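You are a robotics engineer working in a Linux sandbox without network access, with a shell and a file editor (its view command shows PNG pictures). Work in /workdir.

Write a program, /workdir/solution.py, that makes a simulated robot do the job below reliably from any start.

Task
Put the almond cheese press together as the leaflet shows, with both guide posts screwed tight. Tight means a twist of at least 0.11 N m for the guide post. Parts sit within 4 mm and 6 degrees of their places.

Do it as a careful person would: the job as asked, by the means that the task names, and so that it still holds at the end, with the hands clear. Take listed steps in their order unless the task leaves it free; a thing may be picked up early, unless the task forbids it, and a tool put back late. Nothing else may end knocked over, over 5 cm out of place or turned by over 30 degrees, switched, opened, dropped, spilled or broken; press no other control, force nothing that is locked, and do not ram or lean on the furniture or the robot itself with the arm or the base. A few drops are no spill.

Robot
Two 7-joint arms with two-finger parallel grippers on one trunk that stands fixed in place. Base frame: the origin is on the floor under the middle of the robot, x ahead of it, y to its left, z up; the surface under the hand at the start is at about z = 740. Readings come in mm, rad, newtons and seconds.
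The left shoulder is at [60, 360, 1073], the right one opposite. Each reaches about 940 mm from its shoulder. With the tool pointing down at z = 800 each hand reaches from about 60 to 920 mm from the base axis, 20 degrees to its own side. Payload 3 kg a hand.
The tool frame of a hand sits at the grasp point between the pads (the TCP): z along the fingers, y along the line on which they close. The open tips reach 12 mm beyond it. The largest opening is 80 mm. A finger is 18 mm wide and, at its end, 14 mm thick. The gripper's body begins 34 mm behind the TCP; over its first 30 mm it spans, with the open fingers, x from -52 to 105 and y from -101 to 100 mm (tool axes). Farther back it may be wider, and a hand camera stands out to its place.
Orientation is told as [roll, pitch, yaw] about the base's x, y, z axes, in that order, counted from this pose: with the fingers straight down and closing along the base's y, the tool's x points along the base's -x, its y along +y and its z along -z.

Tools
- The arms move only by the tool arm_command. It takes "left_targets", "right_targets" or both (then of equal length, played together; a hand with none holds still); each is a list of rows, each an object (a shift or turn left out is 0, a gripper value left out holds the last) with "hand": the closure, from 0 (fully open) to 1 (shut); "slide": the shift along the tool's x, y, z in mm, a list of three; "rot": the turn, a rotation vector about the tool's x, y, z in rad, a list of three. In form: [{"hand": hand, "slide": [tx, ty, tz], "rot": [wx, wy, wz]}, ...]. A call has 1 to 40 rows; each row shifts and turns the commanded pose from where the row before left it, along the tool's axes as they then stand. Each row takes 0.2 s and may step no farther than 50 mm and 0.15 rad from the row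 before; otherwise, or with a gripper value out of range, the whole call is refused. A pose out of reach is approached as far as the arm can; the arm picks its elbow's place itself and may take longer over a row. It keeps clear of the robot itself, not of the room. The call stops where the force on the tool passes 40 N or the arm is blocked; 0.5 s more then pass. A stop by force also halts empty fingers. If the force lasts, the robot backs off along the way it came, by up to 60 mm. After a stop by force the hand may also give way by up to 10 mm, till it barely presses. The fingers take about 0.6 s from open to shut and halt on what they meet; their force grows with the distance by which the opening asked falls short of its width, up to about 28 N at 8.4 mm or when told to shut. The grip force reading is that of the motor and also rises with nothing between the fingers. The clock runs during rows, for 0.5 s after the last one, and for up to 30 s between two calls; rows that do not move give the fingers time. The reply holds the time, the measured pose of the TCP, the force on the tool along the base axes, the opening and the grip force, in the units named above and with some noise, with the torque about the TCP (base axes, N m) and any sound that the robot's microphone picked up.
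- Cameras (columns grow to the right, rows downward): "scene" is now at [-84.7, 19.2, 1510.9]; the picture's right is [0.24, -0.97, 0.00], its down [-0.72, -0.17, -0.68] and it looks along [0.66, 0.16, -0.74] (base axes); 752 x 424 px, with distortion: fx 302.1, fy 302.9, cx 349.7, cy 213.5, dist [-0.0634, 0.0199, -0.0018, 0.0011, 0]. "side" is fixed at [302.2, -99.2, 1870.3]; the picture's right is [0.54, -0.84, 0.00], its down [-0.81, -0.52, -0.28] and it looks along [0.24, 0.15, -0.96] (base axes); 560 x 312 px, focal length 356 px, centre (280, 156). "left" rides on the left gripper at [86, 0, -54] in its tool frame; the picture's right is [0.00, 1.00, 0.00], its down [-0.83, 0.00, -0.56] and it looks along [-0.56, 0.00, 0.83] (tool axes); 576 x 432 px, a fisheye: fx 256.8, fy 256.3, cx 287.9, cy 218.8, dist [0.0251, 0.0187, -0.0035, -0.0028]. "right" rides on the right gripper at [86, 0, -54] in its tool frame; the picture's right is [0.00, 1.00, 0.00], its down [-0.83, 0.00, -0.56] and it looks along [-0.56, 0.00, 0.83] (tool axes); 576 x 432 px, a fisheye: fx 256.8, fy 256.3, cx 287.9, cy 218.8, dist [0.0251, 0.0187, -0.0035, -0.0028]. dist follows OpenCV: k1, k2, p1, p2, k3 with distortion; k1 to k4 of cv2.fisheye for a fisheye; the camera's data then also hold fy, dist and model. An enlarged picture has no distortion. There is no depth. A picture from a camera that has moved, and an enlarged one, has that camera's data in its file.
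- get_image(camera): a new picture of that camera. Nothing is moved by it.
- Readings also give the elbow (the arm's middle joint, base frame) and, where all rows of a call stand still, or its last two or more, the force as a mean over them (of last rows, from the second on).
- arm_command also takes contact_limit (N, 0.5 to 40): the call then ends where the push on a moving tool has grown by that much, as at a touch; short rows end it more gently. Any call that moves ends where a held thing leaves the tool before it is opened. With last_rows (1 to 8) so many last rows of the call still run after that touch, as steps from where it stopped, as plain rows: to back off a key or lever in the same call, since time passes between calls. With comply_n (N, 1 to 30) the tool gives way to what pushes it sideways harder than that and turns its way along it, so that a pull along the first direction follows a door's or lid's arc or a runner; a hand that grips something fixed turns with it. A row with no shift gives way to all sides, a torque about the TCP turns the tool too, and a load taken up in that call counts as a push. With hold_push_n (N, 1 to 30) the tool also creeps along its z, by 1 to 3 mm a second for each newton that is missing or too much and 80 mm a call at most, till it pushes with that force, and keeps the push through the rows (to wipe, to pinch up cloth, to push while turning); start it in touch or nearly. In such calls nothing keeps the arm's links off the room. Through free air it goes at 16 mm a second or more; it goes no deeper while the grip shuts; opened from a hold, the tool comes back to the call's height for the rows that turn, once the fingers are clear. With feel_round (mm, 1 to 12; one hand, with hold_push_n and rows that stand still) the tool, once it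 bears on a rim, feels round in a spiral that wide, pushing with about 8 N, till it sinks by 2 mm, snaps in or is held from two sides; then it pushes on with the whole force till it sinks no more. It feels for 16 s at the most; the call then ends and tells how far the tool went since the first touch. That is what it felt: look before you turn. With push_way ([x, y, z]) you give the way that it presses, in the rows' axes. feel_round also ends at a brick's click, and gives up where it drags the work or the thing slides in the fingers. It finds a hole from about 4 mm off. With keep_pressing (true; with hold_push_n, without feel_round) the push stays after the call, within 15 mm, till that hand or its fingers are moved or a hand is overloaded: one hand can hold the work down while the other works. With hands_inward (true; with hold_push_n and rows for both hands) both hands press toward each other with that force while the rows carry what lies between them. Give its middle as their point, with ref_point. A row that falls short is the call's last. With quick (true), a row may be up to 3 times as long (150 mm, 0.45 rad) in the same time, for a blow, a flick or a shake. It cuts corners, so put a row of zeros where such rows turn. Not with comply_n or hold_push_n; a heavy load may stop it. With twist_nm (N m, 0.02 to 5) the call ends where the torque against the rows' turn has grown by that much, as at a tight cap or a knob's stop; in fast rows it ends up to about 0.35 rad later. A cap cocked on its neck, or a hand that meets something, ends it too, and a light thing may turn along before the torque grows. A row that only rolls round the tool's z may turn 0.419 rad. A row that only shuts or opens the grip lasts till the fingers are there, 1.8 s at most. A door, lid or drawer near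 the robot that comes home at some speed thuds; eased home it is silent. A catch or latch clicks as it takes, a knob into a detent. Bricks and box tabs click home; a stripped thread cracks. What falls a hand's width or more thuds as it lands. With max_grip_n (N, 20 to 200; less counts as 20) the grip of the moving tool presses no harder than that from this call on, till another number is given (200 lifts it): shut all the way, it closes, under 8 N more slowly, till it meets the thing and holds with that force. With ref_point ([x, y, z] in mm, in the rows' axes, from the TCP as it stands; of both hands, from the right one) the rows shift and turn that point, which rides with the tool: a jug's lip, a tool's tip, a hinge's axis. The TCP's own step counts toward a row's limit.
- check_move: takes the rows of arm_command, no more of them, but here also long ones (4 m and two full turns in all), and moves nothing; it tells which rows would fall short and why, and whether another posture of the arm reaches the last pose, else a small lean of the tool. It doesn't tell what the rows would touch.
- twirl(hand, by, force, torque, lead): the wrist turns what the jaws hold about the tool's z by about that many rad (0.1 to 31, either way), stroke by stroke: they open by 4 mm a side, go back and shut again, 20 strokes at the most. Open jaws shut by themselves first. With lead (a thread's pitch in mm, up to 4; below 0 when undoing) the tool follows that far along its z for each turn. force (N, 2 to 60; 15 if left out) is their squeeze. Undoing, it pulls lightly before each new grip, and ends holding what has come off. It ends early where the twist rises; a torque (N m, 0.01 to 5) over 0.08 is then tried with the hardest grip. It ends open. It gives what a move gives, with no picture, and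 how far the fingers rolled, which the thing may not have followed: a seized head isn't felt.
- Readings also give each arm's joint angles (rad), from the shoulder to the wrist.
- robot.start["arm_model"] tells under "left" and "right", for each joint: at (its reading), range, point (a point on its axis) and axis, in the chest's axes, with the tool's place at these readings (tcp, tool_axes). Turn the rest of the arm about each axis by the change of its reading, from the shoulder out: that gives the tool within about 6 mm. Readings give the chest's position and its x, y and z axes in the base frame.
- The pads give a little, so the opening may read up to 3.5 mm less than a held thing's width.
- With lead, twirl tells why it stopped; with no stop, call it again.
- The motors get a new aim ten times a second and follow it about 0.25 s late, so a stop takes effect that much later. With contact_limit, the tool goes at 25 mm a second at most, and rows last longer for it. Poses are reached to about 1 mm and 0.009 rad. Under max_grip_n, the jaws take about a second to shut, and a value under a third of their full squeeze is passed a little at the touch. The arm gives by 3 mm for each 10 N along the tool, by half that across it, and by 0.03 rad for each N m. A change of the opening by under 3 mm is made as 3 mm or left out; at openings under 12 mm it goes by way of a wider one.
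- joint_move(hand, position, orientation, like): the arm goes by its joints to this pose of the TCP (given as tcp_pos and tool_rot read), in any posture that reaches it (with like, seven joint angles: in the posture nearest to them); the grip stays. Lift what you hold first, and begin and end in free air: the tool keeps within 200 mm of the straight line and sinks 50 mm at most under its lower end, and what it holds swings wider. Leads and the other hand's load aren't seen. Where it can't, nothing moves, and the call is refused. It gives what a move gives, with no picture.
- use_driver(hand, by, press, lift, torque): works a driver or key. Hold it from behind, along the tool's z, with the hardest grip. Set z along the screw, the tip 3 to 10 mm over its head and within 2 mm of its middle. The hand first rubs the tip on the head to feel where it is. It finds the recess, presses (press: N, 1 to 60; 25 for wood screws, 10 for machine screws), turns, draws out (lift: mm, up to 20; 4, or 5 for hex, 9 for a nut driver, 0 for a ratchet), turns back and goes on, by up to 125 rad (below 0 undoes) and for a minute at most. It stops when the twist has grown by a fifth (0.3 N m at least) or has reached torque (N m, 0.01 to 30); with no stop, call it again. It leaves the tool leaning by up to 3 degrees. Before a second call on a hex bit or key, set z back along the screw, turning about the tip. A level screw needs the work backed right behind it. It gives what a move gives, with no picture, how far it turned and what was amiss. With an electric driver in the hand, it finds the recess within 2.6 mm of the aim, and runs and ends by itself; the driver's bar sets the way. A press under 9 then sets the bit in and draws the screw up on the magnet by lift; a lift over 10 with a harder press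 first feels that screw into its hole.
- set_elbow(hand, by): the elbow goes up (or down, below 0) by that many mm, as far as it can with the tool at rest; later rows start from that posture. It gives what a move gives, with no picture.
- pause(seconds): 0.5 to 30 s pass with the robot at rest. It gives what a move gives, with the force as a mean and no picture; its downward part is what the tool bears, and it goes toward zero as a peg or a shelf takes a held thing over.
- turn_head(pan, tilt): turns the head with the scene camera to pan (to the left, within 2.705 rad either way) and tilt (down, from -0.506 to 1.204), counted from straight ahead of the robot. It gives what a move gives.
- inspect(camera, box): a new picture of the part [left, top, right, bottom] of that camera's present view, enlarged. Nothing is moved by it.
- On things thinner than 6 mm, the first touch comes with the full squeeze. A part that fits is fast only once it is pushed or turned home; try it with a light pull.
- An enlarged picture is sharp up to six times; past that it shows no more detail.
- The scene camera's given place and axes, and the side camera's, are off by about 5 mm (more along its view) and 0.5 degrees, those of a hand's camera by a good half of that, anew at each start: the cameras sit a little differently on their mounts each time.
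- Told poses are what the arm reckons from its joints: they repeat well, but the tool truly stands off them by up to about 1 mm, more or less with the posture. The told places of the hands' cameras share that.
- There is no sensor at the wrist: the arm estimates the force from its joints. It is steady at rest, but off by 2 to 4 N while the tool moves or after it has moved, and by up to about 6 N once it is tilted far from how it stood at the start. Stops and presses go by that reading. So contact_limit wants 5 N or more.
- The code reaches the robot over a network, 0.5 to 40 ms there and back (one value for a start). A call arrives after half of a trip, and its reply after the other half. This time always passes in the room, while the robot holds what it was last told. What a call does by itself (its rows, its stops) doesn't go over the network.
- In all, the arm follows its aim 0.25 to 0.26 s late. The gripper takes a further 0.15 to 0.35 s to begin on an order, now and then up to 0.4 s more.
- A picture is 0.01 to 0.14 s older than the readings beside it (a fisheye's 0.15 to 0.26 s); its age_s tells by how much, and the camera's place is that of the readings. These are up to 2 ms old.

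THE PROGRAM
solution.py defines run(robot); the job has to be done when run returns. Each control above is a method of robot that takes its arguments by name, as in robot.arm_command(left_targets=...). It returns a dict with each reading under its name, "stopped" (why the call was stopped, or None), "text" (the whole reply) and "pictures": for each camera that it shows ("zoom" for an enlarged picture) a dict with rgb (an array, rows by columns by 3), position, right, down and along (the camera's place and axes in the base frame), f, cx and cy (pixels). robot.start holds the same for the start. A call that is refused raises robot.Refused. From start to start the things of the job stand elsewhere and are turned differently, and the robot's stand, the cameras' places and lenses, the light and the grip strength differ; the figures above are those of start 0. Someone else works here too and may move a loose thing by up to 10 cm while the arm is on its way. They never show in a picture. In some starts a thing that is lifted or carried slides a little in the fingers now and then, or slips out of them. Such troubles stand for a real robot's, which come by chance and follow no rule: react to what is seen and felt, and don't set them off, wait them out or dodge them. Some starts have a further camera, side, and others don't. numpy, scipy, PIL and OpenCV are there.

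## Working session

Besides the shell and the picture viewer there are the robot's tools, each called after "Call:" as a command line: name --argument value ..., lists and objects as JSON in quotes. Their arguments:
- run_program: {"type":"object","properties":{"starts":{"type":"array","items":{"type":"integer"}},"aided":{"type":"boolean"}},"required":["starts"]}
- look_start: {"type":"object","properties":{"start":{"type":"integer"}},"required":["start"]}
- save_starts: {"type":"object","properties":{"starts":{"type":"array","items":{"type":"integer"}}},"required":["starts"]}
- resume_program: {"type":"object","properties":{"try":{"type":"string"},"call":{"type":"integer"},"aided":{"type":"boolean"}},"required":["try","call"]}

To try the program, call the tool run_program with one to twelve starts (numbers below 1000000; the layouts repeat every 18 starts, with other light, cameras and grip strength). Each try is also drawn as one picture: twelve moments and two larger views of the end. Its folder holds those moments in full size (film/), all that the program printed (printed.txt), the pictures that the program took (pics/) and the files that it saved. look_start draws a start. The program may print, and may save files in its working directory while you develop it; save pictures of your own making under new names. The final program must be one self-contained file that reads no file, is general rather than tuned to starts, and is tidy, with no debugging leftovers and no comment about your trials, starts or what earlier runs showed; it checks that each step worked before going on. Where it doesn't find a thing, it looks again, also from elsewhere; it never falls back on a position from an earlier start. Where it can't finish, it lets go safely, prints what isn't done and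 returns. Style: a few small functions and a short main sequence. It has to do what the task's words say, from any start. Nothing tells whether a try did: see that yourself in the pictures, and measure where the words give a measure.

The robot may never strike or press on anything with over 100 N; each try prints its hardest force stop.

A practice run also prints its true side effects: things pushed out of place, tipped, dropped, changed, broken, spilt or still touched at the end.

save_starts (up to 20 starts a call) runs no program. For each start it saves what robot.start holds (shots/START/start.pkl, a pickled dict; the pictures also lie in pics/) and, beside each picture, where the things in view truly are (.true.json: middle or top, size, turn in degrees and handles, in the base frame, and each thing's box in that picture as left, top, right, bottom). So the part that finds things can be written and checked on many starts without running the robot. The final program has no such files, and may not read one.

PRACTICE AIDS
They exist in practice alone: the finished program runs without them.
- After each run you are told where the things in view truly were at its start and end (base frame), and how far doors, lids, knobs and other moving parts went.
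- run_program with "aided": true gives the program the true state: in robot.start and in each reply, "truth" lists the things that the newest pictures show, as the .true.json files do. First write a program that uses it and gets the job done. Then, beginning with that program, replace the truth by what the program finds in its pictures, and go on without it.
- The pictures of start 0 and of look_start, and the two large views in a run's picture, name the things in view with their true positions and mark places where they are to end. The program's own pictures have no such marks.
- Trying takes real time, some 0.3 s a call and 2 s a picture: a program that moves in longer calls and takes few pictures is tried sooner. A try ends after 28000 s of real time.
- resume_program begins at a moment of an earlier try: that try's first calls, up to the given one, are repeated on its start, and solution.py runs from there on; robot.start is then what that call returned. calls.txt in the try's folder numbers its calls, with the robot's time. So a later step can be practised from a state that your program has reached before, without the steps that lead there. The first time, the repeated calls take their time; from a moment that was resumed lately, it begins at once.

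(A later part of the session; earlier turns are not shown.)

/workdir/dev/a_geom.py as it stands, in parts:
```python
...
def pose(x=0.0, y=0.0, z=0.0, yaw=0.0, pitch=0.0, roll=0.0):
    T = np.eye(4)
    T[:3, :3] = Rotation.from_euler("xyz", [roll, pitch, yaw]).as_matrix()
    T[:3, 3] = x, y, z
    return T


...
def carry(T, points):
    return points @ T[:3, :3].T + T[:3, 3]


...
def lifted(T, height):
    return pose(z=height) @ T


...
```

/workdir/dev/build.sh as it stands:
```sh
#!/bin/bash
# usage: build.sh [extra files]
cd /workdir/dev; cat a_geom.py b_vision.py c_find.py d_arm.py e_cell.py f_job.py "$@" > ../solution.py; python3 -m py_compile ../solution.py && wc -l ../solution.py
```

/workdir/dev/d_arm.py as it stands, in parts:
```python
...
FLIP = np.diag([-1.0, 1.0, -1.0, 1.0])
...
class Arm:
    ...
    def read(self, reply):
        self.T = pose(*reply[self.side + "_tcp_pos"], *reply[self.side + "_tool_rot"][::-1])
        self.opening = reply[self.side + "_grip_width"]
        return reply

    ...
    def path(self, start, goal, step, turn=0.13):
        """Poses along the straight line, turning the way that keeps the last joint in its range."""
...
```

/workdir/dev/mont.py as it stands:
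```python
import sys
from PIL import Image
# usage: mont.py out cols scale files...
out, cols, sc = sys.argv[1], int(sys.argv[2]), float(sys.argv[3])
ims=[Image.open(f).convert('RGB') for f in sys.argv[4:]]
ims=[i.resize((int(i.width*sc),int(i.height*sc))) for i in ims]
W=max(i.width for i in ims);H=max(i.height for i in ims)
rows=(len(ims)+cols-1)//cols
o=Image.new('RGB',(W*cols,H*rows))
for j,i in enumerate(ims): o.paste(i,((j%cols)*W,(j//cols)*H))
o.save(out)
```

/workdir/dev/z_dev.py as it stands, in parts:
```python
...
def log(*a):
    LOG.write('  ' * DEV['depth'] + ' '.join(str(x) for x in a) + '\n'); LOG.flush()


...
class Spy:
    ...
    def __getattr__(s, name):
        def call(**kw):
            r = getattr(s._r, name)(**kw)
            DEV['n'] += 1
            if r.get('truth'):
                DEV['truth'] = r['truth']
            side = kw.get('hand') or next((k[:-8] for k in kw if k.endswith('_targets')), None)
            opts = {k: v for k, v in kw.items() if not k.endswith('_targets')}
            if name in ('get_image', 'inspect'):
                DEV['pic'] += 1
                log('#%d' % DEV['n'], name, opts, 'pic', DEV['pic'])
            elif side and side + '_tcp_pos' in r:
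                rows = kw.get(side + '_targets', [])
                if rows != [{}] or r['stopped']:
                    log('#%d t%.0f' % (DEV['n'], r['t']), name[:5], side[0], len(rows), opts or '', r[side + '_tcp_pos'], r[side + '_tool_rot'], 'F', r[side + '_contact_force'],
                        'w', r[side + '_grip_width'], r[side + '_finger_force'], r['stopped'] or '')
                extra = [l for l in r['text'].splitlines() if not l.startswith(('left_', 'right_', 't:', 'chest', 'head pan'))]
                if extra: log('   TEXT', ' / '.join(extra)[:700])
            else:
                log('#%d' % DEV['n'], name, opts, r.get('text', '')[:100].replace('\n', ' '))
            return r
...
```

View /workdir/runs/008_start1/film.png

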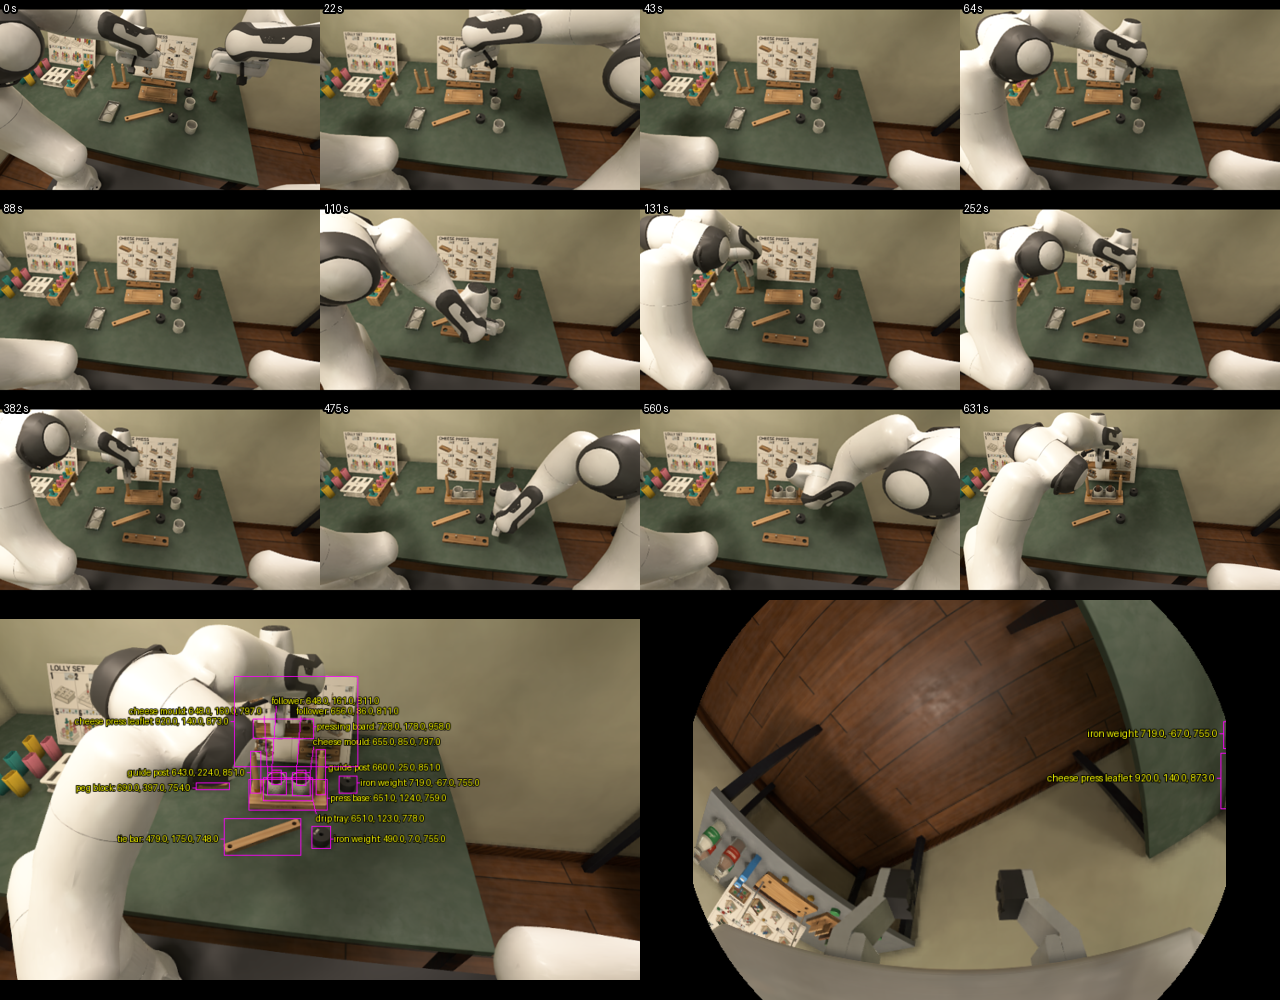

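```bash
cd /workdir; sed -i "s/if not l.startswith(('left_', 'right_', 't:', 'chest', 'head pan'))/if not l.startswith(('left_', 'right_', 't:', 'chest', 'head pan')) and 'joints allow' not in l/" dev/z_dev.py; grep -v 'TEXT [a-z]* joints allow[^/]*$' runs/008_start0/log.txt | awk '/> fit  post/{p=1} p' | cut -c1-420 | head -70
```

```text
> fit  post base(639.1 63.0 737.2 | 1.792 0.000 0.000) -100.0
  > take  post(623.5 331.1 753.5 | 1.574 0.000 0.000) Plan(0.00 left g(0.0 0.0 143.0 | 0.000 0.000 0.000) w20 from (623.5 331.1 753.5 | -1.044 0.000 0.000) to (661.0 -34.6 763.2 | -1.349 0.000 0.000))
    #73 t117 arm_c l 1  [350.5, -127.1, 832.1] [-0.002, -0.004, -0.525] F [-1.2, -1.3, -3.5] w 33.7 0.0 
    #74 t118 arm_c l 2  [350.5, -126.9, 877.1] [-0.002, -0.004, -0.525] F [-1.2, -2.0, -3.7] w 33.7 0.0 
    #75 t122 arm_c l 16  [623.9, 330.8, 957.2] [-0.003, -0.002, -1.04] F [-1.0, -2.5, 0.0] w 33.7 0.1 
    > glance  left post(623.5 331.1 753.5 | -1.044 0.000 0.000)
      #77 get_image {'camera': 'left'} pic 23
      fit14 post(625.6 335.3 753.6 | -1.044 0.000 0.000) d [0.45 0.35 0.17 | 0.0000 0.0000 0.0000] q 0.80 like 0.60 TRUE [626.0, 333.0] z[754.0, 923.0] yaw -89.0 tilt 0 err [-0.43  2.35]
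      fit15 post(625.5 397.2 752.9 | 1.574 0.000 0.000) d [-0.01 -0.08 -0.52 | 0.0000 0.0000 -0.0000] q 0.74 like 0.40 TRUE [626.0, 397.0] z[754.0, 923.0] yaw -89.0 tilt 0 err [-0.52  0.2 ]
    #78 t123 arm_c l 1  [624.7, 334.5, 957.1] [0.004, 0.007, -1.038] F [0.0, -1.5, -0.6] w 33.7 0.0 
    #79 t124 arm_c l 1  [626.1, 335.5, 957.1] [-0.002, -0.002, -1.047] F [-0.9, -2.1, -0.3] w 33.7 0.1 
    #80 t125 arm_c l 1  [625.9, 335.6, 955.8] [0.0, -0.002, -1.047] F [-0.6, -3.1, -0.6] w 33.7 0.1 
    #81 t125 arm_c l 1  [625.5, 335.5, 956.8] [0.0, -0.002, -1.039] F [-0.1, -1.5, -1.0] w 33.7 0.0 
    #82 t130 arm_c l 21 {'contact_limit': 7} [625.2, 335.4, 895.6] [-0.002, 0.0, -1.049] F [0.1, -1.2, 1.3] w 33.7 0.1 
    #83 t131 arm_c l 1  [625.2, 335.3, 895.6] [0.0, 0.0, -1.049] F [0.2, -1.3, 1.4] w 19.4 28.3 
    #84 t133 arm_c l 4  [625.3, 335.1, 925.8] [-0.002, 0.0, -1.047] F [1.4, -2.0, -3.2] w 19.4 28.5 
    > check_hold left 20
      #86 inspect {'camera': 'left', 'box': [249, 146, 331, 390]} pic 24
      fit16 post(626.9 332.8 780.9 | -1.042 -0.010 -0.004) d [-0.29 0.19 1.54 | -0.0019 -0.0100 0.0000] q 0.86 like 0.60 TRUE [626.0, 333.0] z[784.0, 953.0] yaw -89.0 tilt 0 err [ 0.93 -0.25]
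    hold (2.8 0.8 -144.7 | 0.007 -0.010 -0.002)
  > insert  Plan(0.00 left g(0.0 0.0 143.0 | 0.000 0.000 0.000) w20 from (623.5 331.1 753.5 | -1.044 0.000 0.000) to (661.0 -34.6 763.2 | -1.349 0.000 0.000)) base(639.1 63.0 737.2 | 1.792 0.000 0.000) 13
    > sight  left base(639.1 63.0 737.2 | 1.792 0.000 0.000) (659.7 -33.5 945.9 | -1.356 0.010 0.002)
      #87 t136 arm_c l 10  [729.3, 33.5, 945.6] [0.007, 0.018, -1.349] F [-1.9, -1.9, -1.4] w 19.3 28.2 
      #88 t137 arm_c l 1  [726.8, 32.2, 945.9] [0.003, 0.009, -1.358] F [-0.1, -0.6, -1.1] w 19.3 27.5 
      #90 inspect {'camera': 'left', 'box': [121, 40, 300, 233]} pic 25
      fit17 base(638.7 63.0 736.9 | 1.793 0.000 0.000) d [0.13 0.37 -0.27 | 0.0000 0.0000 0.0053] q 0.82 like 0.71 TRUE [638.0, 63.0] z[740.0, 779.0] yaw -77.0 tilt 0 err [0.68 0.05]
    #91 t139 arm_c l 3  [659.3, -32.7, 946.3] [-0.002, 0.007, -1.358] F [0.7, -0.3, -2.2] w 19.3 28.3 
    > check_hold left 20
      #93 inspect {'camera': 'left', 'box': [253, 147, 333, 390]} pic 26
      fit18 post(659.8 -34.7 801.3 | -1.351 -0.003 -0.005) d [-0.54 -0.47 1.30 | -0.0017 -0.0151 -0.0000] q 0.94 like 0.65 TRUE [659.0, -36.0] z[804.0, 973.0] yaw -107.0 tilt 0 err [0.78 1.29]
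    hold (2.5 0.9 -144.5 | 0.007 -0.010 -0.004)
    #94 t140 arm_c l 1  [658.8, -33.7, 926.8] [0.006, 0.007, -1.358] F [-0.6, -0.8, -0.6] w 19.3 27.8 
    #95 t141 arm_c l 1  [659.5, -34.2, 926.2] [0.0, 0.014, -1.351] F [-0.6, -1.6, -1.5] w 19.3 28.0 
    #96 t142 arm_c l 1  [659.6, -34.0, 926.1] [0.0, 0.014, -1.362] F [-0.1, -0.2, -1.1] w 19.3 28.4 
    #97 t143 arm_c l 1  [658.5, -33.0, 926.7] [0.009, 0.004, -1.351] F [-1.0, -2.0, -1.8] w 19.3 28.2 
    #98 t145 arm_c l 7 {'contact_limit': 7} [659.9, -33.2, 913.1] [0.003, 0.005, -1.356] F [-0.1, 1.2, 0.2] w 19.3 27.9 stopped in row 7 (left hand): the force on the tool changed by as much as was asked; the commanded pose now lies on the row's line, as far along as the tool got
       TEXT left joints allow a turn about the tool's z of: [3.142, -3.142] / stopped in row 7 (left hand): the force on the tool changed by as much as was asked; the commanded pose now lies on the row's line, as far along as the tool got
    > screw left
      #99 t206 twirl l 0 {'hand': 'left', 'by': 30, 'force': 20, 'torque': 0.2, 'lead': 1.25} [650.9, -37.8, 909.6] [-0.007, 0.005, 2.105] F [-1.1, -2.0, -0.2] w 31.3 0.0 
         TEXT fingers rolled: 18.5 / strokes: 7
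      #100 t250 twirl l 0 {'hand': 'left', 'by': 30, 'force': 20, 'torque': 0.2, 'lead': 1.25} [650.1, -37.7, 909.0] [0.0, 0.006, -1.372] F [0.2, -0.8, -2.0] w 31.3 0.1 the twist at the wrist rose to the torque asked for
         TEXT fingers rolled: 6.528 / strokes: 5 / stopped: the twist at the wrist rose to the torque asked for
    > release left 20
      #101 t251 arm_c l 1  [650.1, -37.7, 909.0] [0.0, 0.006, -1.372] F [0.1, -0.9, -2.0] w 34.4 0.0 
      #102 t252 arm_c l 2  [650.0, -37.7, 968.9] [0.0, 0.006, -1.372] F [-0.3, -1.6, -2.6] w 34.4 0.1 
    #104 inspect {'camera': 'left', 'box': [275, 124, 340, 275]} pic 27
    fit19 post(660.4 -34.4 762.9 | -1.349 0.000 -0.002) d [-0.14 -0.25 -0.04 | -0.0024 0.0003 0.0000] q 0.30 like -0.01 TRUE [650.0, -39.0] z[766.0, 935.0] yaw -112.0 tilt 0 err [10.39  4.57]
> fit  post base(638.7 63.0 736.9 | 1.793 0.000 0.000) 100.0
  > take  post(622.4 394.2 753.5 | 1.574 0.000 0.000) Plan(0.00 left g(0.0 0.0 143.0 | 0.000 0.000 0.000) w20 from (622.4 394.2 753.5 | -0.782 0.000 0.000) to (616.7 160.6 762.9 | -1.087 0.000 0.000))
    #105 t253 arm_c l 1  [649.9, -37.7, 969.2] [0.0, 0.006, -1.372] F [-0.2, -1.7, -2.1] w 34.4 0.0 
    #106 t257 arm_c l 13  [621.0, 394.1, 955.6] [-0.003, -0.005, -0.777] F [0.1, -2.1, -1.2] w 34.4 0.1 
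    > glance  left post(622.4 394.2 753.5 | -0.782 0.000 0.000)
      #108 get_image {'camera': 'left'} pic 28
      fit20 post(624.3 398.7 753.5 | -0.782 0.000 0.000) d [0.28 0.33 0.04 | 0.0000 0.0000 0.0000] q 0.75 like 0.53 TRUE [626.0, 397.0] z[754.0, 923.0] yaw -89.0 tilt 0 err [-1.67  1.75]
    #109 t258 arm_c l 1  [624.6, 398.4, 955.9] [0.004, 0.003, -0.787] F [-1.4, -2.8, -0.8] w 34.4 0.0 
    #110 t259 arm_c l 1  [624.5, 399.5, 957.1] [-0.002, -0.003, -0.778] F [-0.4, -1.8, -0.9] w 34.4 0.0 
    #111 t260 arm_c l 1  [624.2, 398.0, 955.9] [0.002, 0.002, -0.785] F [-0.9, -2.1, -1.4] w 34.4 0.1 
    #112 t260 arm_c l 1  [624.6, 399.2, 957.1] [0.001, 0.0, -0.784] F [-0.1, -1.9, -1.1] w 34.4 0.1 
    #113 t265 arm_c l 21 {'contact_limit': 7} [624.7, 399.3, 896.0] [0.0, 0.0, -0.784] F [-0.4, 0.2, 0.7] w 34.4 0.0 
    #114 t266 arm_c l 1  [624.7, 399.3, 896.1] [0.001, 0.0, -0.784] F [-0.6, 0.2, 0.8] w 19.4 27.7 
    #115 t268 arm_c l 4  [624.4, 399.3, 925.9] [0.0, 0.0, -0.784] F [0.8, -0.2, -3.3] w 19.4 27.4 
    > check_hold left 20
      #117 inspect {'camera': 'left', 'box': [246, 145, 327, 390]} pic 29
      fit21 post(631.9 391.2 778.0 | -0.782 -0.037 -0.007) d [-1.45 0.35 0.59 | -0.0060 0.0076 0.0003] q 0.64 like 0.37 TRUE [626.0, 398.0] z[784.0, 953.0] yaw -89.0 tilt 0 err [ 5.93 -6.83]
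    hold (10.9 -0.4 -148.0 | 0.002 -0.037 -0.007)
  > insert  Plan(0.00 left g(0.0 0.0 143.0 | 0.000 0.000 0.000) w20 from (622.4 394.2 753.5 | -0.782 0.000 0.000) to (616.7 160.6 762.9 | -1.087 0.000 0.000)) base(638.7 63.0 736.9 | 1.793 0.000 0.000) 13
    > sight  left base(638.7 63.0 736.9 | 1.793 0.000 0.000) (613.7 165.1 949.2 | -1.089 0.037 0.007)
      #118 t270 arm_c l 5  [661.8, 246.5, 949.3] [0.005, 0.035, -1.086] F [-0.2, -0.6, -2.3] w 19.4 27.8 
      #120 inspect {'camera': 'left', 'box': [154, 157, 300, 339]} pic 30
      fit22 base(641.4 61.3 737.1 | 1.736 0.000 0.000) d [-0.15 0.34 0.22 | 0.0000 0.0000 -0.0066] q 0.41 like 0.44 TRUE [637.0, 61.0] z[740.0, 779.0] yaw -83.0 tilt 0 err [4.37 0.34]
```

```bash
cd /workdir; grep -v 'TEXT [a-z]* joints allow' runs/008_start1/log.txt | awk '/> fit  post/{p=1} p' | grep -E 'fit[0-9]|contact_limit|twirl|TEXT|> fit|hold \(|TROUBLE| w [0-9.]+ 2.\..  *$' | grep -v 'arm_c . [0-9]*  \[' | sed 's/stopped in row/STOP/; s/(left hand): the force.*//; s/(right hand): the force.*//' | cut -c1-215 | sed 's/^ *//'; grep corr runs/008_start1/log.txt
```

```text
> fit  post base(655.7 125.0 739.4 | 1.652 0.000 0.000) -100.0
fit15 post(696.0 366.0 754.6 | -0.881 0.000 0.000) d [-1.73 0.00 0.97 | 0.0000 0.0000 0.0000] q 0.77 like 0.62 TRUE [696.0, 366.0] z[754.0, 923.0] yaw -80.0 tilt 0 err [-0.01 -0.05]
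fit16 post(685.5 428.0 754.3 | 1.737 0.000 0.000) d [-0.30 0.72 0.69 | 0.0000 0.0000 -0.0000] q 0.86 like 0.56 TRUE [685.0, 429.0] z[754.0, 923.0] yaw -80.0 tilt 0 err [ 0.54 -1.04]
#83 t131 arm_c l 20 {'contact_limit': 7} [695.8, 366.1, 896.4] [0.0, -0.004, -0.88] F [0.2, -0.8, -1.5] w 33.6 0.0 
fit17 post(700.7 361.2 787.3 | -0.881 -0.084 0.001) d [0.02 0.74 -0.24 | 0.0015 0.0063 -0.0001] q 0.70 like 0.60 TRUE [696.0, 366.0] z[783.0, 952.0] yaw -80.0 tilt 0 err [ 4.74 -4.78]
hold (6.6 0.7 -139.7 | -0.001 -0.080 0.001)
fit18 base(655.2 124.8 739.5 | 1.652 0.000 0.000) d [-0.17 0.53 0.07 | 0.0000 0.0000 0.0053] q 0.81 like 0.75 TRUE [654.0, 126.0] z[740.0, 779.0] yaw -85.0 tilt 0 err [ 1.22 -1.16]
fit19 post(661.0 30.9 799.8 | -1.230 0.076 -0.007) d [-0.50 -0.92 0.34 | -0.0063 -0.0030 0.0000] q 0.89 like 0.64 TRUE [663.0, 25.0] z[799.0, 969.0] yaw -100.0 tilt 5 err [-2.02  5.89]
hold (0.7 0.6 -143.6 | -0.001 -0.006 -0.005)
#98 t144 arm_c l 7 {'contact_limit': 7} [662.0, 24.3, 914.8] [0.004, 0.0, -1.222] F [1.6, -1.5, -2.5] w 19.1 40.5 STOP 7 
#99 t206 twirl l 0 {'hand': 'left', 'by': 30, 'force': 20, 'torque': 0.2, 'lead': 1.25} [660.7, 22.9, 911.9] [0.002, 0.014, 2.087] F [0.0, -1.5, 0.1] w 31.3 0.0 
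TEXT fingers rolled: 18.675 / strokes: 7
#100 t252 twirl l 0 {'hand': 'left', 'by': 30, 'force': 20, 'torque': 0.2, 'lead': 1.25} [659.7, 23.1, 910.9] [0.004, -0.014, -1.501] F [0.9, -0.2, 0.0] w 31.1 0.1 the twist at the wrist rose to the torque ask
TEXT fingers rolled: 6.545 / strokes: 5 / stopped: the twist at the wrist rose to the torque asked for
fit20 post(663.1 25.4 766.2 | -1.228 0.002 0.005) d [-0.29 -0.19 0.68 | 0.0048 0.0018 -0.0000] q 0.13 like 0.07 TRUE [660.0, 23.0] z[766.0, 935.0] yaw -96.0 tilt 0 err [3.09 2.38]
> fit  post base(655.2 124.8 739.5 | 1.652 0.000 0.000) 100.0
fit21 post(684.6 428.8 754.7 | -0.619 0.000 0.000) d [-1.27 0.09 0.42 | 0.0000 0.0000 -0.0000] q 0.84 like 0.57 TRUE [685.0, 429.0] z[754.0, 923.0] yaw -80.0 tilt 0 err [-0.44 -0.23]
#110 t264 arm_c l 20 {'contact_limit': 7} [685.0, 428.6, 898.1] [0.0, 0.002, -0.614] F [1.4, -0.4, -1.4] w 34.0 0.0 
fit22 post(686.5 427.5 781.4 | -0.619 -0.000 -0.003) d [-1.13 0.81 2.13 | -0.0014 -0.0155 -0.0000] q 0.85 like 0.59 TRUE [685.0, 429.0] z[783.0, 952.0] yaw -80.0 tilt 0 err [ 1.5  -1.47]
hold (2.6 0.4 -146.1 | -0.005 -0.002 -0.003)
fit23 base(654.0 122.2 739.8 | 1.647 0.000 0.000) d [0.29 -0.33 0.30 | 0.0000 0.0000 -0.0004] q 0.85 like 0.79 TRUE [652.0, 123.0] z[740.0, 779.0] yaw -86.0 tilt 0 err [ 2.03 -0.85]
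fit24 post(645.6 222.3 804.9 | -0.974 -0.005 -0.001) d [-0.53 -0.01 0.45 | -0.0008 -0.0041 -0.0000] q 0.90 like 0.53 TRUE [644.0, 224.0] z[805.0, 974.0] yaw -100.0 tilt 0 err [ 1.59 -1.67]
hold (1.9 0.4 -144.1 | -0.005 -0.007 -0.004)
#125 t277 arm_c l 7 {'contact_limit': 7} [645.3, 222.5, 915.5] [0.003, 0.005, -0.964] F [0.7, -0.2, -2.2] w 19.1 41.3 STOP 7 
#126 t339 twirl l 0 {'hand': 'left', 'by': 30, 'force': 20, 'torque': 0.2, 'lead': 1.25} [643.5, 222.7, 912.8] [-0.01, -0.011, 2.174] F [1.5, -0.1, -1.8] w 31.5 0.0 
TEXT fingers rolled: 18.85 / strokes: 7
#127 t382 twirl l 0 {'hand': 'left', 'by': 30, 'force': 20, 'torque': 0.2, 'lead': 1.25} [642.7, 223.0, 912.3] [0.003, 0.01, -1.239] F [1.5, -1.2, -1.0] w 31.3 0.1 the twist at the wrist rose to the torque ask
TEXT fingers rolled: 6.353 / strokes: 5 / stopped: the twist at the wrist rose to the torque asked for
fit25 post(643.8 222.9 766.3 | -0.971 -0.001 -0.000) d [-2.35 -1.58 0.43 | -0.0003 -0.0013 -0.0000] q 0.92 like 0.53 TRUE [643.0, 224.0] z[766.0, 935.0] yaw -99.0 tilt 0 err [ 0.8  -1.09]
> fit  tray base(654.0 122.2 739.8 | 1.647 0.000 0.000) 0
fit26 tray(454.4 378.4 739.7 | -0.002 0.000 0.000) d [0.75 0.67 -0.70 | 0.0000 0.0000 0.0008] q 0.83 like 0.82 TRUE [449.0, 379.0] z[740.0, 764.0] yaw 0.0 tilt 0 err [ 5.41 -0.55]
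fit27 board(350.3 73.6 738.2 | -1.574 -0.003 -0.002) d [0.76 -3.11 -0.94 | -0.0001 0.0001 -0.0258] q 0.98 like 0.00 TRUE [348.0, 77.0] z[740.0, 782.0] yaw -90.0 tilt 0 err [ 2.28 -3.35]
fit28 bar(480.8 174.6 739.7 | 2.118 0.000 0.000) d [0.00 -0.11 0.01 | 0.0000 0.0000 0.0060] q 0.99 like 0.91 TRUE [479.0, 175.0] z[740.0, 756.0] yaw -59.0 tilt 0 err [ 1.82 -0.44]
#141 t398 arm_c l 20 {'contact_limit': 7} [454.1, 340.2, 762.2] [0.003, 0.002, -0.003] F [1.0, -0.8, -0.9] w 15.3 0.1 
fit29 tray(456.0 378.0 768.8 | 0.003 0.003 -0.004) d [0.50 -0.15 0.98 | -0.0039 0.0015 0.0054] q 0.85 like 0.64 TRUE [449.0, 379.0] z[769.0, 794.0] yaw 0.0 tilt 0 err [ 7.05 -1.01]
hold (2.1 38.2 -23.1 | 0.007 -0.008 -0.006)
fit30 base(652.1 122.8 739.2 | 1.656 0.000 0.000) d [-0.79 0.48 -0.65 | 0.0000 0.0000 -0.0004] q 0.66 like 0.00 TRUE [651.0, 124.0] z[740.0, 779.0] yaw -85.0 tilt 0 err [ 1.12 -1.17]
fit31 tray(652.2 128.1 795.9 | -1.486 0.006 -0.002) d [-0.17 0.08 0.24 | -0.0052 -0.0087 -0.0014] q 0.82 like 0.65 TRUE [651.0, 130.0] z[796.0, 820.0] yaw -86.0 tilt 0 err [ 1.16 -1.86]
hold (-4.2 38.5 -22.7 | 0.006 -0.003 -0.009)
#160 t418 arm_c l 5 {'contact_limit': 7} [614.2, 115.9, 788.3] [0.01, 0.007, -1.484] F [2.6, -1.1, 1.6] w 2.7 41.0 
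fit32 tray(652.6 123.8 765.1 | -1.479 0.008 0.007) d [-0.89 0.57 -0.06 | 0.0069 0.0079 0.0062] q 0.93 like 0.84 TRUE [652.0, 125.0] z[766.0, 790.0] yaw -85.0 tilt 0 err [ 0.61 -1.24]
> fit  mould tray(652.6 123.8 765.1 | -1.479 0.008 0.007) -36
fit33 mould(606.6 -78.2 740.0 | -1.309 0.000 0.000) d [-0.62 -0.65 0.14 | 0.0000 0.0000 -0.0000] q 0.81 like 0.79 TRUE [606.0, -78.0] z[740.0, 795.0] yaw -162.0 tilt 0 err [ 0.63 -0.15]
fit34 bar(480.8 174.6 739.7 | 2.118 0.000 0.000) d [0.00 0.00 0.00 | 0.0000 0.0000 0.0000] q 0.00 like 0.00 TRUE [479.0, 175.0] z[740.0, 756.0] yaw -59.0 tilt 0 err [ 1.82 -0.44]
fit35 mould(438.9 -95.8 739.9 | 0.000 0.000 0.000) d [0.44 0.27 0.27 | 0.0000 0.0000 0.0000] q 0.76 like 0.83 TRUE [438.0, -95.0] z[740.0, 795.0] yaw 32.0 tilt 0 err [ 0.89 -0.82]
fit36 follower(702.8 -227.5 738.3 | 0.000 0.000 0.000) d [1.09 -1.94 -1.36 | 0.0000 0.0000 0.0000] q 0.91 like 0.74 TRUE [701.0, -225.0] z[740.0, 815.0] yaw 148.0 tilt 0 err [ 1.82 -2.53]
fit37 weight(490.0 6.1 739.9 | 0.000 0.000 0.000) d [-0.43 0.28 -0.43 | 0.0000 0.0000 0.0000] q 0.75 like 0.65 TRUE [490.0, 7.0] z[740.0, 771.0] yaw 155.0 tilt 0 err [-0.04 -0.86]
fit38 weight(719.4 -67.6 739.4 | 0.000 0.000 0.000) d [0.61 -0.64 -0.17 | 0.0000 0.0000 0.0000] q 0.80 like 0.74 TRUE [719.0, -67.0] z[740.0, 771.0] yaw 102.0 tilt 0 err [ 0.38 -0.63]
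#175 t436 arm_c l 21 {'contact_limit': 7} [606.5, -77.9, 781.2] [-0.002, -0.005, -1.302] F [1.1, -1.2, -0.8] w 71.6 0.0 
fit39 mould(607.7 -78.3 768.4 | -1.309 0.019 0.015) d [-1.88 1.36 0.98 | 0.0151 0.0190 0.0000] q 0.75 like 0.57 TRUE [607.0, -77.0] z[769.0, 824.0] yaw -162.0 tilt 0 err [ 0.66 -1.28]
hold (0.6 1.3 -42.9 | -0.007 0.024 0.017)
fit40 tray(651.6 124.3 767.0 | -1.478 0.008 0.007) d [-0.59 -0.95 1.85 | -0.0000 0.0000 0.0061] q 0.94 like 0.00 TRUE [652.0, 125.0] z[766.0, 790.0] yaw -85.0 tilt 0 err [-0.4  -0.75]
fit41 mould(648.7 159.9 816.3 | -0.955 -0.004 0.014) d [-0.17 0.26 0.29 | 0.0038 0.0129 -0.0002] q 0.75 like 0.51 TRUE [647.0, 162.0] z[816.0, 872.0] yaw -141.0 tilt 1 err [ 1.67 -2.07]
hold (1.0 1.3 -42.5 | -0.009 0.022 0.021)
#193 t454 arm_c l 11 {'contact_limit': 7} [646.7, 160.9, 812.8] [-0.014, -0.021, -0.946] F [0.4, 0.4, -0.9] w 57.3 41.1 STOP 11 
fit42 mould(648.2 160.4 769.9 | -0.954 0.004 0.001) d [-0.28 0.10 1.41 | -0.0089 0.0004 0.0000] q 0.87 like 0.60 TRUE [647.0, 161.0] z[770.0, 825.0] yaw -141.0 tilt 0 err [ 1.16 -0.63]
> fit  mould tray(651.6 124.3 767.0 | -1.478 0.008 0.007) 36
fit43 mould(438.7 -94.3 739.6 | 1.309 0.000 0.000) d [-0.02 0.14 -0.28 | 0.0000 0.0000 0.0000] q 0.90 like 0.82 TRUE [438.0, -95.0] z[740.0, 795.0] yaw 32.0 tilt 0 err [0.75 0.7 ]
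fit44 board(349.1 77.5 738.6 | -1.579 -0.003 -0.002) d [-1.49 -1.32 -0.56 | 0.0000 -0.0000 0.0149] q 0.98 like 0.63 TRUE [348.0, 77.0] z[740.0, 782.0] yaw -90.0 tilt 0 err [1.08 0.5 ]
fit45 weight(490.5 7.4 739.6 | 0.000 0.000 0.000) d [0.51 1.29 -0.26 | 0.0000 0.0000 0.0000] q 0.79 like 0.72 TRUE [490.0, 7.0] z[740.0, 771.0] yaw 155.0 tilt 0 err [0.47 0.44]
#206 t475 arm_c r 20 {'contact_limit': 7} [438.7, -93.7, 781.5] [0.002, 0.0, 1.313] F [-0.7, -0.3, 0.8] w 72.0 0.1 
fit46 mould(438.4 -94.1 769.5 | 1.309 -0.006 -0.001) d [-0.10 0.41 0.01 | -0.0009 0.0072 0.0000] q 0.98 like 0.59 TRUE [438.0, -95.0] z[770.0, 825.0] yaw 32.0 tilt 0 err [0.37 0.94]
hold (-0.2 0.1 -41.7 | 0.004 -0.006 -0.001)
fit47 tray(650.8 119.7 767.1 | -1.484 0.008 0.007) d [0.01 -0.80 0.15 | -0.0001 0.0001 0.0138] q 1.00 like 0.65 TRUE [651.0, 124.0] z[766.0, 790.0] yaw -85.0 tilt 0 err [-0.2  -4.32]
fit48 mould(653.2 84.3 815.7 | 1.135 -0.008 -0.007) d [-0.02 0.21 0.07 | 0.0009 -0.0000 -0.0000] q 0.92 like 0.55 TRUE [653.0, 83.0] z[816.0, 871.0] yaw 21.0 tilt 0 err [0.25 1.28]
hold (-0.1 0.2 -41.6 | 0.004 -0.006 -0.002)
#222 t492 arm_c r 11 {'contact_limit': 7} [654.5, 85.0, 811.5] [0.002, -0.007, 1.131] F [-0.3, 3.4, 0.6] w 57.3 41.2 STOP 11 
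fit49 mould(654.5 85.7 766.7 | 1.134 -0.024 0.002) d [1.96 0.31 -1.32 | 0.0037 -0.0133 0.0000] q 0.56 like 0.33 TRUE [654.0, 84.0] z[770.0, 825.0] yaw 22.0 tilt 0 err [0.47 1.73]
> fit  follower mould(647.6 155.8 770.0 | -0.960 0.004 0.001) 0
fit50 follower(702.2 -223.4 737.4 | 1.047 0.000 0.000) d [1.39 -0.26 -0.95 | 0.0000 0.0000 -0.0000] q 0.87 like 0.80 TRUE [701.0, -225.0] z[740.0, 815.0] yaw 148.0 tilt 0 err [1.24 1.55]
fit51 weight(718.9 -68.1 739.4 | 0.000 0.000 0.000) d [-0.50 -0.42 -0.02 | 0.0000 0.0000 0.0000] q 0.94 like 0.00 TRUE [719.0, -67.0] z[740.0, 771.0] yaw 102.0 tilt 0 err [-0.12 -1.05]
#235 t507 arm_c r 20 {'contact_limit': 7} [702.5, -224.2, 807.4] [-0.003, -0.002, 1.047] F [0.7, 0.1, 2.0] w 38.4 0.0 
fit52 follower(702.5 -223.6 768.9 | 1.047 0.028 -0.004) d [-0.89 -0.72 0.00 | -0.0042 0.0135 -0.0001] q 0.87 like 0.63 TRUE [702.0, -225.0] z[770.0, 845.0] yaw 148.0 tilt 0 err [0.53 1.41]
hold (-0.1 0.2 -68.5 | 0.000 0.030 -0.001)
fit53 mould(648.0 160.6 769.8 | -0.960 0.004 0.001) d [0.02 0.46 -0.23 | -0.0000 0.0000 0.0000] q 0.93 like 0.74 TRUE [647.0, 160.0] z[770.0, 825.0] yaw -142.0 tilt 0 err [0.97 0.57]
fit54 follower(649.8 159.8 850.0 | 2.447 0.001 -0.009) d [-0.99 -0.22 0.73 | -0.0009 0.0000 -0.0000] q 0.78 like 0.58 TRUE [650.0, 159.0] z[850.0, 927.0] yaw -131.0 tilt 2 err [-0.23  0.84]
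hold (-1.0 -0.1 -68.6 | 0.000 0.031 -0.004)
#254 t530 arm_c r 21 {'contact_limit': 7} [649.3, 160.3, 841.8] [0.003, -0.03, 2.442] F [-0.5, -0.6, 4.8] w 23.1 41.3 
fit55 follower(648.9 160.6 772.7 | 2.443 0.001 0.001) d [-0.68 -0.58 -0.07 | 0.0032 0.0043 -0.0001] q 0.78 like 0.00 TRUE [648.0, 161.0] z[774.0, 849.0] yaw -132.0 tilt 0 err [ 0.87 -0.43]
> fit  follower mould(654.9 90.5 766.5 | 1.134 -0.024 0.002) 0
fit56 follower(926.8 -191.9 739.5 | -2.880 0.000 0.000) d [0.55 0.31 -0.26 | 0.0000 0.0000 0.0000] q 0.95 like 0.79 TRUE [926.0, -193.0] z[740.0, 815.0] yaw -93.0 tilt 0 err [0.83 1.1 ]
fit57 leaflet(825.0 144.8 744.6 | -1.560 0.000 1.047) d [0.52 -0.28 0.24 | 0.0000 0.0026 0.0015] q 0.72 like 0.62 
#271 t553 arm_c r 21 {'contact_limit': 7} [926.4, -191.2, 809.1] [-0.005, 0.754, -2.885] F [-0.9, -0.8, 2.2] w 38.0 0.2 
fit58 follower(926.4 -191.4 769.1 | -2.877 0.003 -0.003) d [-0.02 -0.36 -0.05 | -0.0021 0.0033 0.0020] q 1.00 like 0.75 TRUE [926.0, -192.0] z[770.0, 845.0] yaw -93.0 tilt 0 err [0.44 0.61]
hold (47.0 -0.1 -51.5 | 0.006 -0.744 -0.003)
fit59 follower(549.7 -98.8 765.0 | 2.096 -0.002 0.000) d [-0.12 0.10 0.50 | -0.0021 -0.0032 0.0019] q 1.00 like 0.73 TRUE [550.0, -99.0] z[766.0, 841.0] yaw -168.0 tilt 0 err [-0.28  0.24]
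hold (48.3 -0.3 -51.0 | 0.009 -0.747 -0.007)
#281 t565 arm_c r 9 {'contact_limit': 7} [550.9, -100.4, 808.9] [0.002, 0.745, 2.089] F [-1.5, 0.8, 3.3] w 22.9 40.9 
fit60 follower(551.2 -99.8 739.6 | 2.094 -0.002 0.000) d [-0.60 -0.33 0.89 | 0.0000 0.0000 0.0000] q 0.96 like 0.78 TRUE [550.0, -100.0] z[740.0, 815.0] yaw -168.0 tilt 0 err [1.21 0.19]
fit61 weight(490.5 7.4 739.6 | 0.000 0.000 0.000) d [0.00 0.00 0.00 | 0.0000 0.0000 0.0000] q 0.00 like 0.00 TRUE [490.0, 7.0] z[740.0, 771.0] yaw 155.0 tilt 0 err [0.47 0.44]
fit62 weight(720.3 -66.9 740.0 | 0.000 0.000 0.000) d [-0.61 -0.75 0.53 | 0.0000 0.0000 0.0000] q 0.89 like 0.79 TRUE [719.0, -67.0] z[740.0, 771.0] yaw 102.0 tilt 0 err [1.27 0.13]
fit63 follower(551.0 -98.3 738.1 | 1.309 -0.001 0.001) d [0.01 0.20 -1.53 | 0.0000 -0.0000 -0.0000] q 0.86 like 0.80 TRUE [550.0, -100.0] z[740.0, 815.0] yaw -168.0 tilt 0 err [1.02 1.75]
fit64 weight(490.4 7.4 739.4 | 0.000 0.000 0.000) d [-0.06 -0.01 -0.18 | 0.0000 0.0000 0.0000] q 0.89 like 0.81 TRUE [490.0, 7.0] z[740.0, 771.0] yaw 155.0 tilt 0 err [0.41 0.42]
fit65 weight(719.7 -67.1 739.6 | 0.000 0.000 0.000) d [0.91 -0.27 -0.34 | 0.0000 0.0000 0.0000] q 0.83 like 0.76 TRUE [719.0, -67.0] z[740.0, 771.0] yaw 102.0 tilt 0 err [ 0.68 -0.14]
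#294 t579 arm_c r 20 {'contact_limit': 7} [550.4, -98.7, 807.7] [-0.002, -0.004, 1.309] F [-1.3, 0.5, 1.4] w 37.8 0.2 
fit66 follower(550.3 -98.3 767.8 | 1.309 0.035 0.007) d [-1.02 0.95 1.59 | 0.0054 -0.0392 0.0006] q 0.78 like 0.59 TRUE [550.0, -100.0] z[769.0, 844.0] yaw -168.0 tilt 0 err [0.28 1.68]
hold (0.2 0.6 -69.3 | -0.000 0.039 0.009)
fit67 mould(656.4 87.4 767.7 | 1.134 -0.024 0.002) d [-0.65 1.28 1.24 | 0.0000 -0.0000 0.0000] q 0.73 like 0.62 TRUE [654.0, 84.0] z[770.0, 825.0] yaw 22.0 tilt 0 err [2.4  3.41]
fit68 follower(656.6 86.5 847.8 | 1.139 -0.026 -0.005) d [-1.15 -0.40 1.09 | -0.0056 -0.0161 -0.0002] q 0.86 like 0.59 TRUE [655.0, 83.0] z[847.0, 926.0] yaw -178.0 tilt 3 err [1.59 3.45]
hold (-0.5 0.4 -69.3 | -0.000 0.037 0.002)
#313 t597 arm_c r 20 {'contact_limit': 7} [654.9, 83.6, 842.9] [0.002, -0.063, 1.136] F [0.2, 1.1, 1.7] w 23.1 41.1 STOP 20 
fit69 follower(656.2 86.7 773.1 | 1.134 -0.006 -0.002) d [-0.61 -0.07 2.37 | -0.0036 0.0177 -0.0000] q 0.92 like 0.00 TRUE [656.0, 86.0] z[774.0, 849.0] yaw -178.0 tilt 0 err [0.17 0.71]
> fit  board base(652.2 120.4 742.2 | 1.651 0.000 0.000) 0
fit70 board(348.5 76.0 738.5 | -1.572 -0.003 -0.002) d [0.01 -0.58 -0.12 | -0.0000 0.0000 -0.0037] q 0.91 like 0.76 TRUE [348.0, 77.0] z[740.0, 782.0] yaw -90.0 tilt 0 err [ 0.51 -1.01]
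fit71 bar(479.3 175.5 739.5 | 2.115 0.000 0.000) d [-0.47 0.30 -0.18 | 0.0000 0.0000 0.0025] q 1.00 like 0.73 TRUE [479.0, 175.0] z[740.0, 756.0] yaw -59.0 tilt 0 err [0.3  0.51]
fit72 weight(490.1 7.1 739.4 | 0.000 0.000 0.000) d [-0.36 -0.30 -0.04 | 0.0000 0.0000 0.0000] q 0.88 like 0.72 TRUE [490.0, 7.0] z[740.0, 771.0] yaw 155.0 tilt 0 err [0.05 0.12]
#328 t621 arm_c l 20 {'contact_limit': 7} [348.5, 51.8, 754.9] [-0.003, -0.005, -1.571] F [0.8, -0.8, -1.4] w 66.4 0.0 
fit73 board(349.3 75.1 768.7 | -1.567 0.006 -0.001) d [-1.25 0.50 0.05 | 0.0018 0.0189 0.0033] q 0.92 like 0.55 TRUE [349.0, 76.0] z[770.0, 813.0] yaw -90.0 tilt 0 err [ 0.26 -0.92]
hold (-23.8 0.9 -16.2 | 0.004 0.008 0.002)
fit74 base(652.2 120.4 742.2 | 1.651 0.000 0.000) d [0.00 0.00 0.00 | 0.0000 0.0000 -0.0000] q 0.00 like 0.00 TRUE [651.0, 124.0] z[740.0, 779.0] yaw -85.0 tilt 0 err [ 1.24 -3.57]
!! TROUBLE the base is not where it was
!! TROUBLE the base is not where it was
!! TROUBLE the base is not where it was
corr ['[-0.04 -3.56 -2.20 | -0.0010 0.0011 0.0012]', '[1.81 -0.51 -2.54 | 0.0040 0.0006 -0.0026]', '[0.11 -4.61 7.64 | -0.0001 0.0076 0.0021]']
```

```bash
cd /workdir; python3 dev/mont.py pics/m.png 4 0.45 runs/008_start0/fit0{06,08,14,16,17,19,20,21}.jpg $(ls runs/008_start1/fit*.jpg | tail -4)
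```

```text
(no output)
```

View /workdir/pics/m.png

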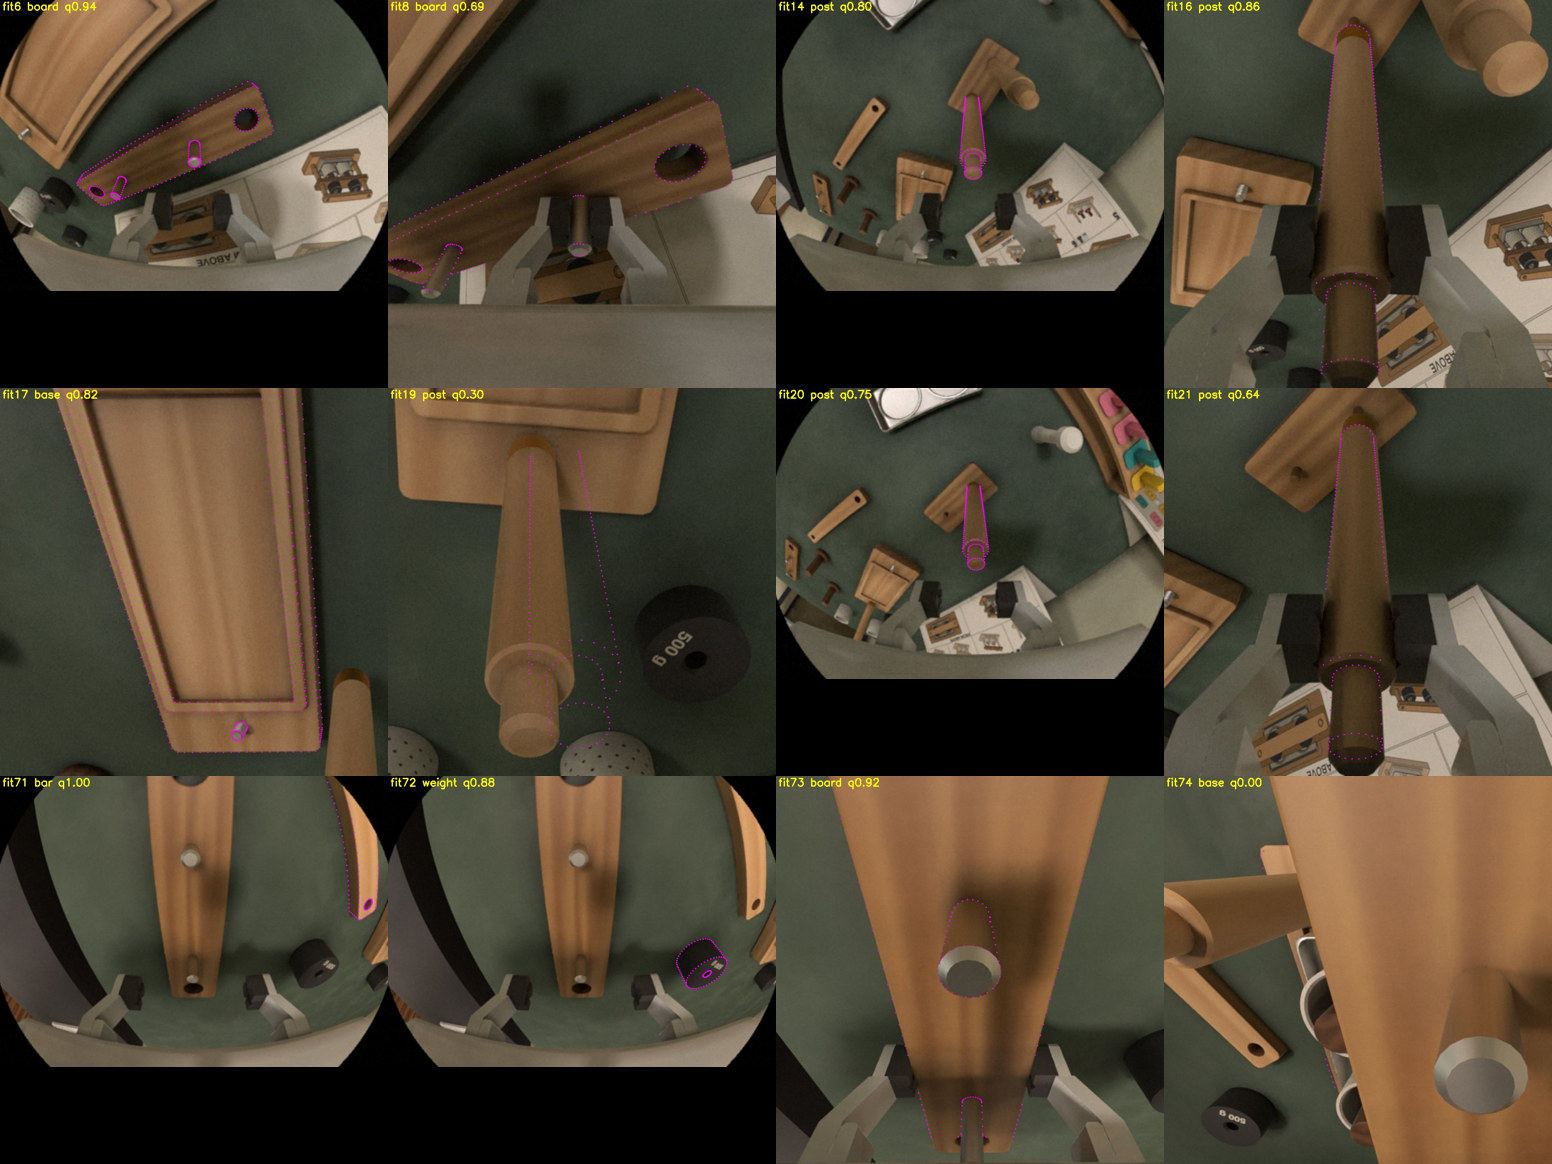

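```bash
cd /workdir/dev; cat > x1.py <<'E'
def run(robot):
    robot = Spy(robot)
    arm = Arm(robot, 'left')
    C = [arm.T.copy()]
    def to(goal, step=35, tag='', extra=0):
        tool = [T @ FLIP for T in arm.path(C[0], goal, step)]
        steps = [inv(a) @ b for a, b in zip(tool, tool[1:])]
        rows = [{"slide": s[:3, 3].tolist(), "rot": Rotation.from_matrix(s[:3, :3]).as_rotvec().tolist()} for s in steps]
        r = arm.read(robot._r.arm_command(left_targets=rows + [{}] * extra)); C[0] = goal
        log(tag, 'err', arm.T[:3, 3] - goal[:3, 3], Rotation.from_matrix(arm.T[:3, :3] @ goal[:3, :3].T).as_rotvec() * 1000, 'foot', (carry(arm.T, np.array([0, 0, -143.])) - carry(goal, np.array([0, 0, -143.]))), r['left_joint angles'])
    P = pose(560, 200, 1000, -1.2)
    to(P, tag='big')
    for i in range(3): to(P, tag='still', extra=5)
    for i in range(8): to(pose(0.4 * (i + 1)) @ P, tag='x+0.4')
    for i in range(6): to(pose(3.2, 0.4 * (i + 1)) @ P, tag='y+0.4')
    for k, d in enumerate([(40, 0), (-40, 0), (0, 40), (0, -40)]):
        to(pose(*d, 60) @ P, tag='away'); to(lifted(P, 60), tag='back')
        for z in (40, 20, 10, 5, 0): to(lifted(P, z), 3, tag='down%d' % z)
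    for k, d in enumerate([(0.1, 0), (-0.1, 0), (0, 0.1), (0, -0.1)]):
        to(P @ pose(0, 0, 60, 0, *d), tag='tilt'); to(lifted(P, 60), tag='back'); to(lifted(P, 60), tag='wait', extra=10)
        for z in (20, 0): to(lifted(P, z), 3, tag='down%d' % z)
E
./build.sh z_dev.py x1.py; cd ..;  python3 dev/mont.py pics/m.png 4 0.45 runs/008_start1/fit0{17,26,29,31,39,40,47,48,49,54,67,69}.jpg
```

```text
1085 ../solution.py
```

Call:
run_program --starts '[1]' --aided true

```text
start 1: the program ran to its end; ended at 92 s after 66 calls; force stops 0; side effects: none; picture: runs/009_start1/film.png
truly, at the start (base frame, mm): press base middle [654.0, 126.0, 759.0], turned -85.0 degrees; drip tray middle [449.0, 379.0, 752.0], turned 0.0 degrees; cheese mould middle [438.0, -95.0, 767.0], turned 32.0 degrees; follower middle [926.0, -193.0, 777.0], turned -93.0 degrees; iron weight middle [490.0, 7.0, 755.0], turned 155.0 degrees; cheese mould middle [606.0, -78.0, 767.0], turned -162.0 degrees; follower middle [701.0, -225.0, 777.0], turned 148.0 degrees; iron weight middle [719.0, -67.0, 755.0], turned 102.0 degrees; pressing board middle [774.0, 147.0, 761.0], turned -90.0 degrees; tie bar middle [479.0, 175.0, 748.0], turned -59.0 degrees; guide post middle [685.0, 429.0, 838.0], turned -80.0 degrees; guide post middle [696.0, 366.0, 838.0], turned -80.0 degrees; peg block middle [690.0, 397.0, 754.0], turned -80.0 degrees; cheese press leaflet middle [920.0, 140.0, 873.0], turned -89.0 degrees; carrying knob middle [633.0, 580.0, 792.0], turned -90.0 degrees
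truly, at the end (base frame, mm): press base middle [654.0, 126.0, 759.0], turned -85.0 degrees; drip tray middle [449.0, 379.0, 752.0], turned 0.0 degrees; cheese mould middle [438.0, -95.0, 767.0], turned 32.0 degrees; follower middle [926.0, -193.0, 777.0], turned -93.0 degrees; iron weight middle [490.0, 7.0, 755.0], turned 155.0 degrees; cheese mould middle [606.0, -78.0, 767.0], turned -162.0 degrees; follower middle [701.0, -225.0, 777.0], turned 148.0 degrees; iron weight middle [719.0, -67.0, 755.0], turned 102.0 degrees; pressing board middle [774.0, 147.0, 761.0], turned -90.0 degrees; tie bar middle [479.0, 175.0, 748.0], turned -59.0 degrees; guide post middle [685.0, 429.0, 838.0], turned -80.0 degrees; guide post middle [696.0, 366.0, 838.0], turned -80.0 degrees; peg block middle [690.0, 397.0, 754.0], turned -80.0 degrees; cheese press leaflet middle [920.0, 140.0, 873.0], turned -89.0 degrees; carrying knob middle [633.0, 580.0, 792.0], turned -90.0 degrees
```

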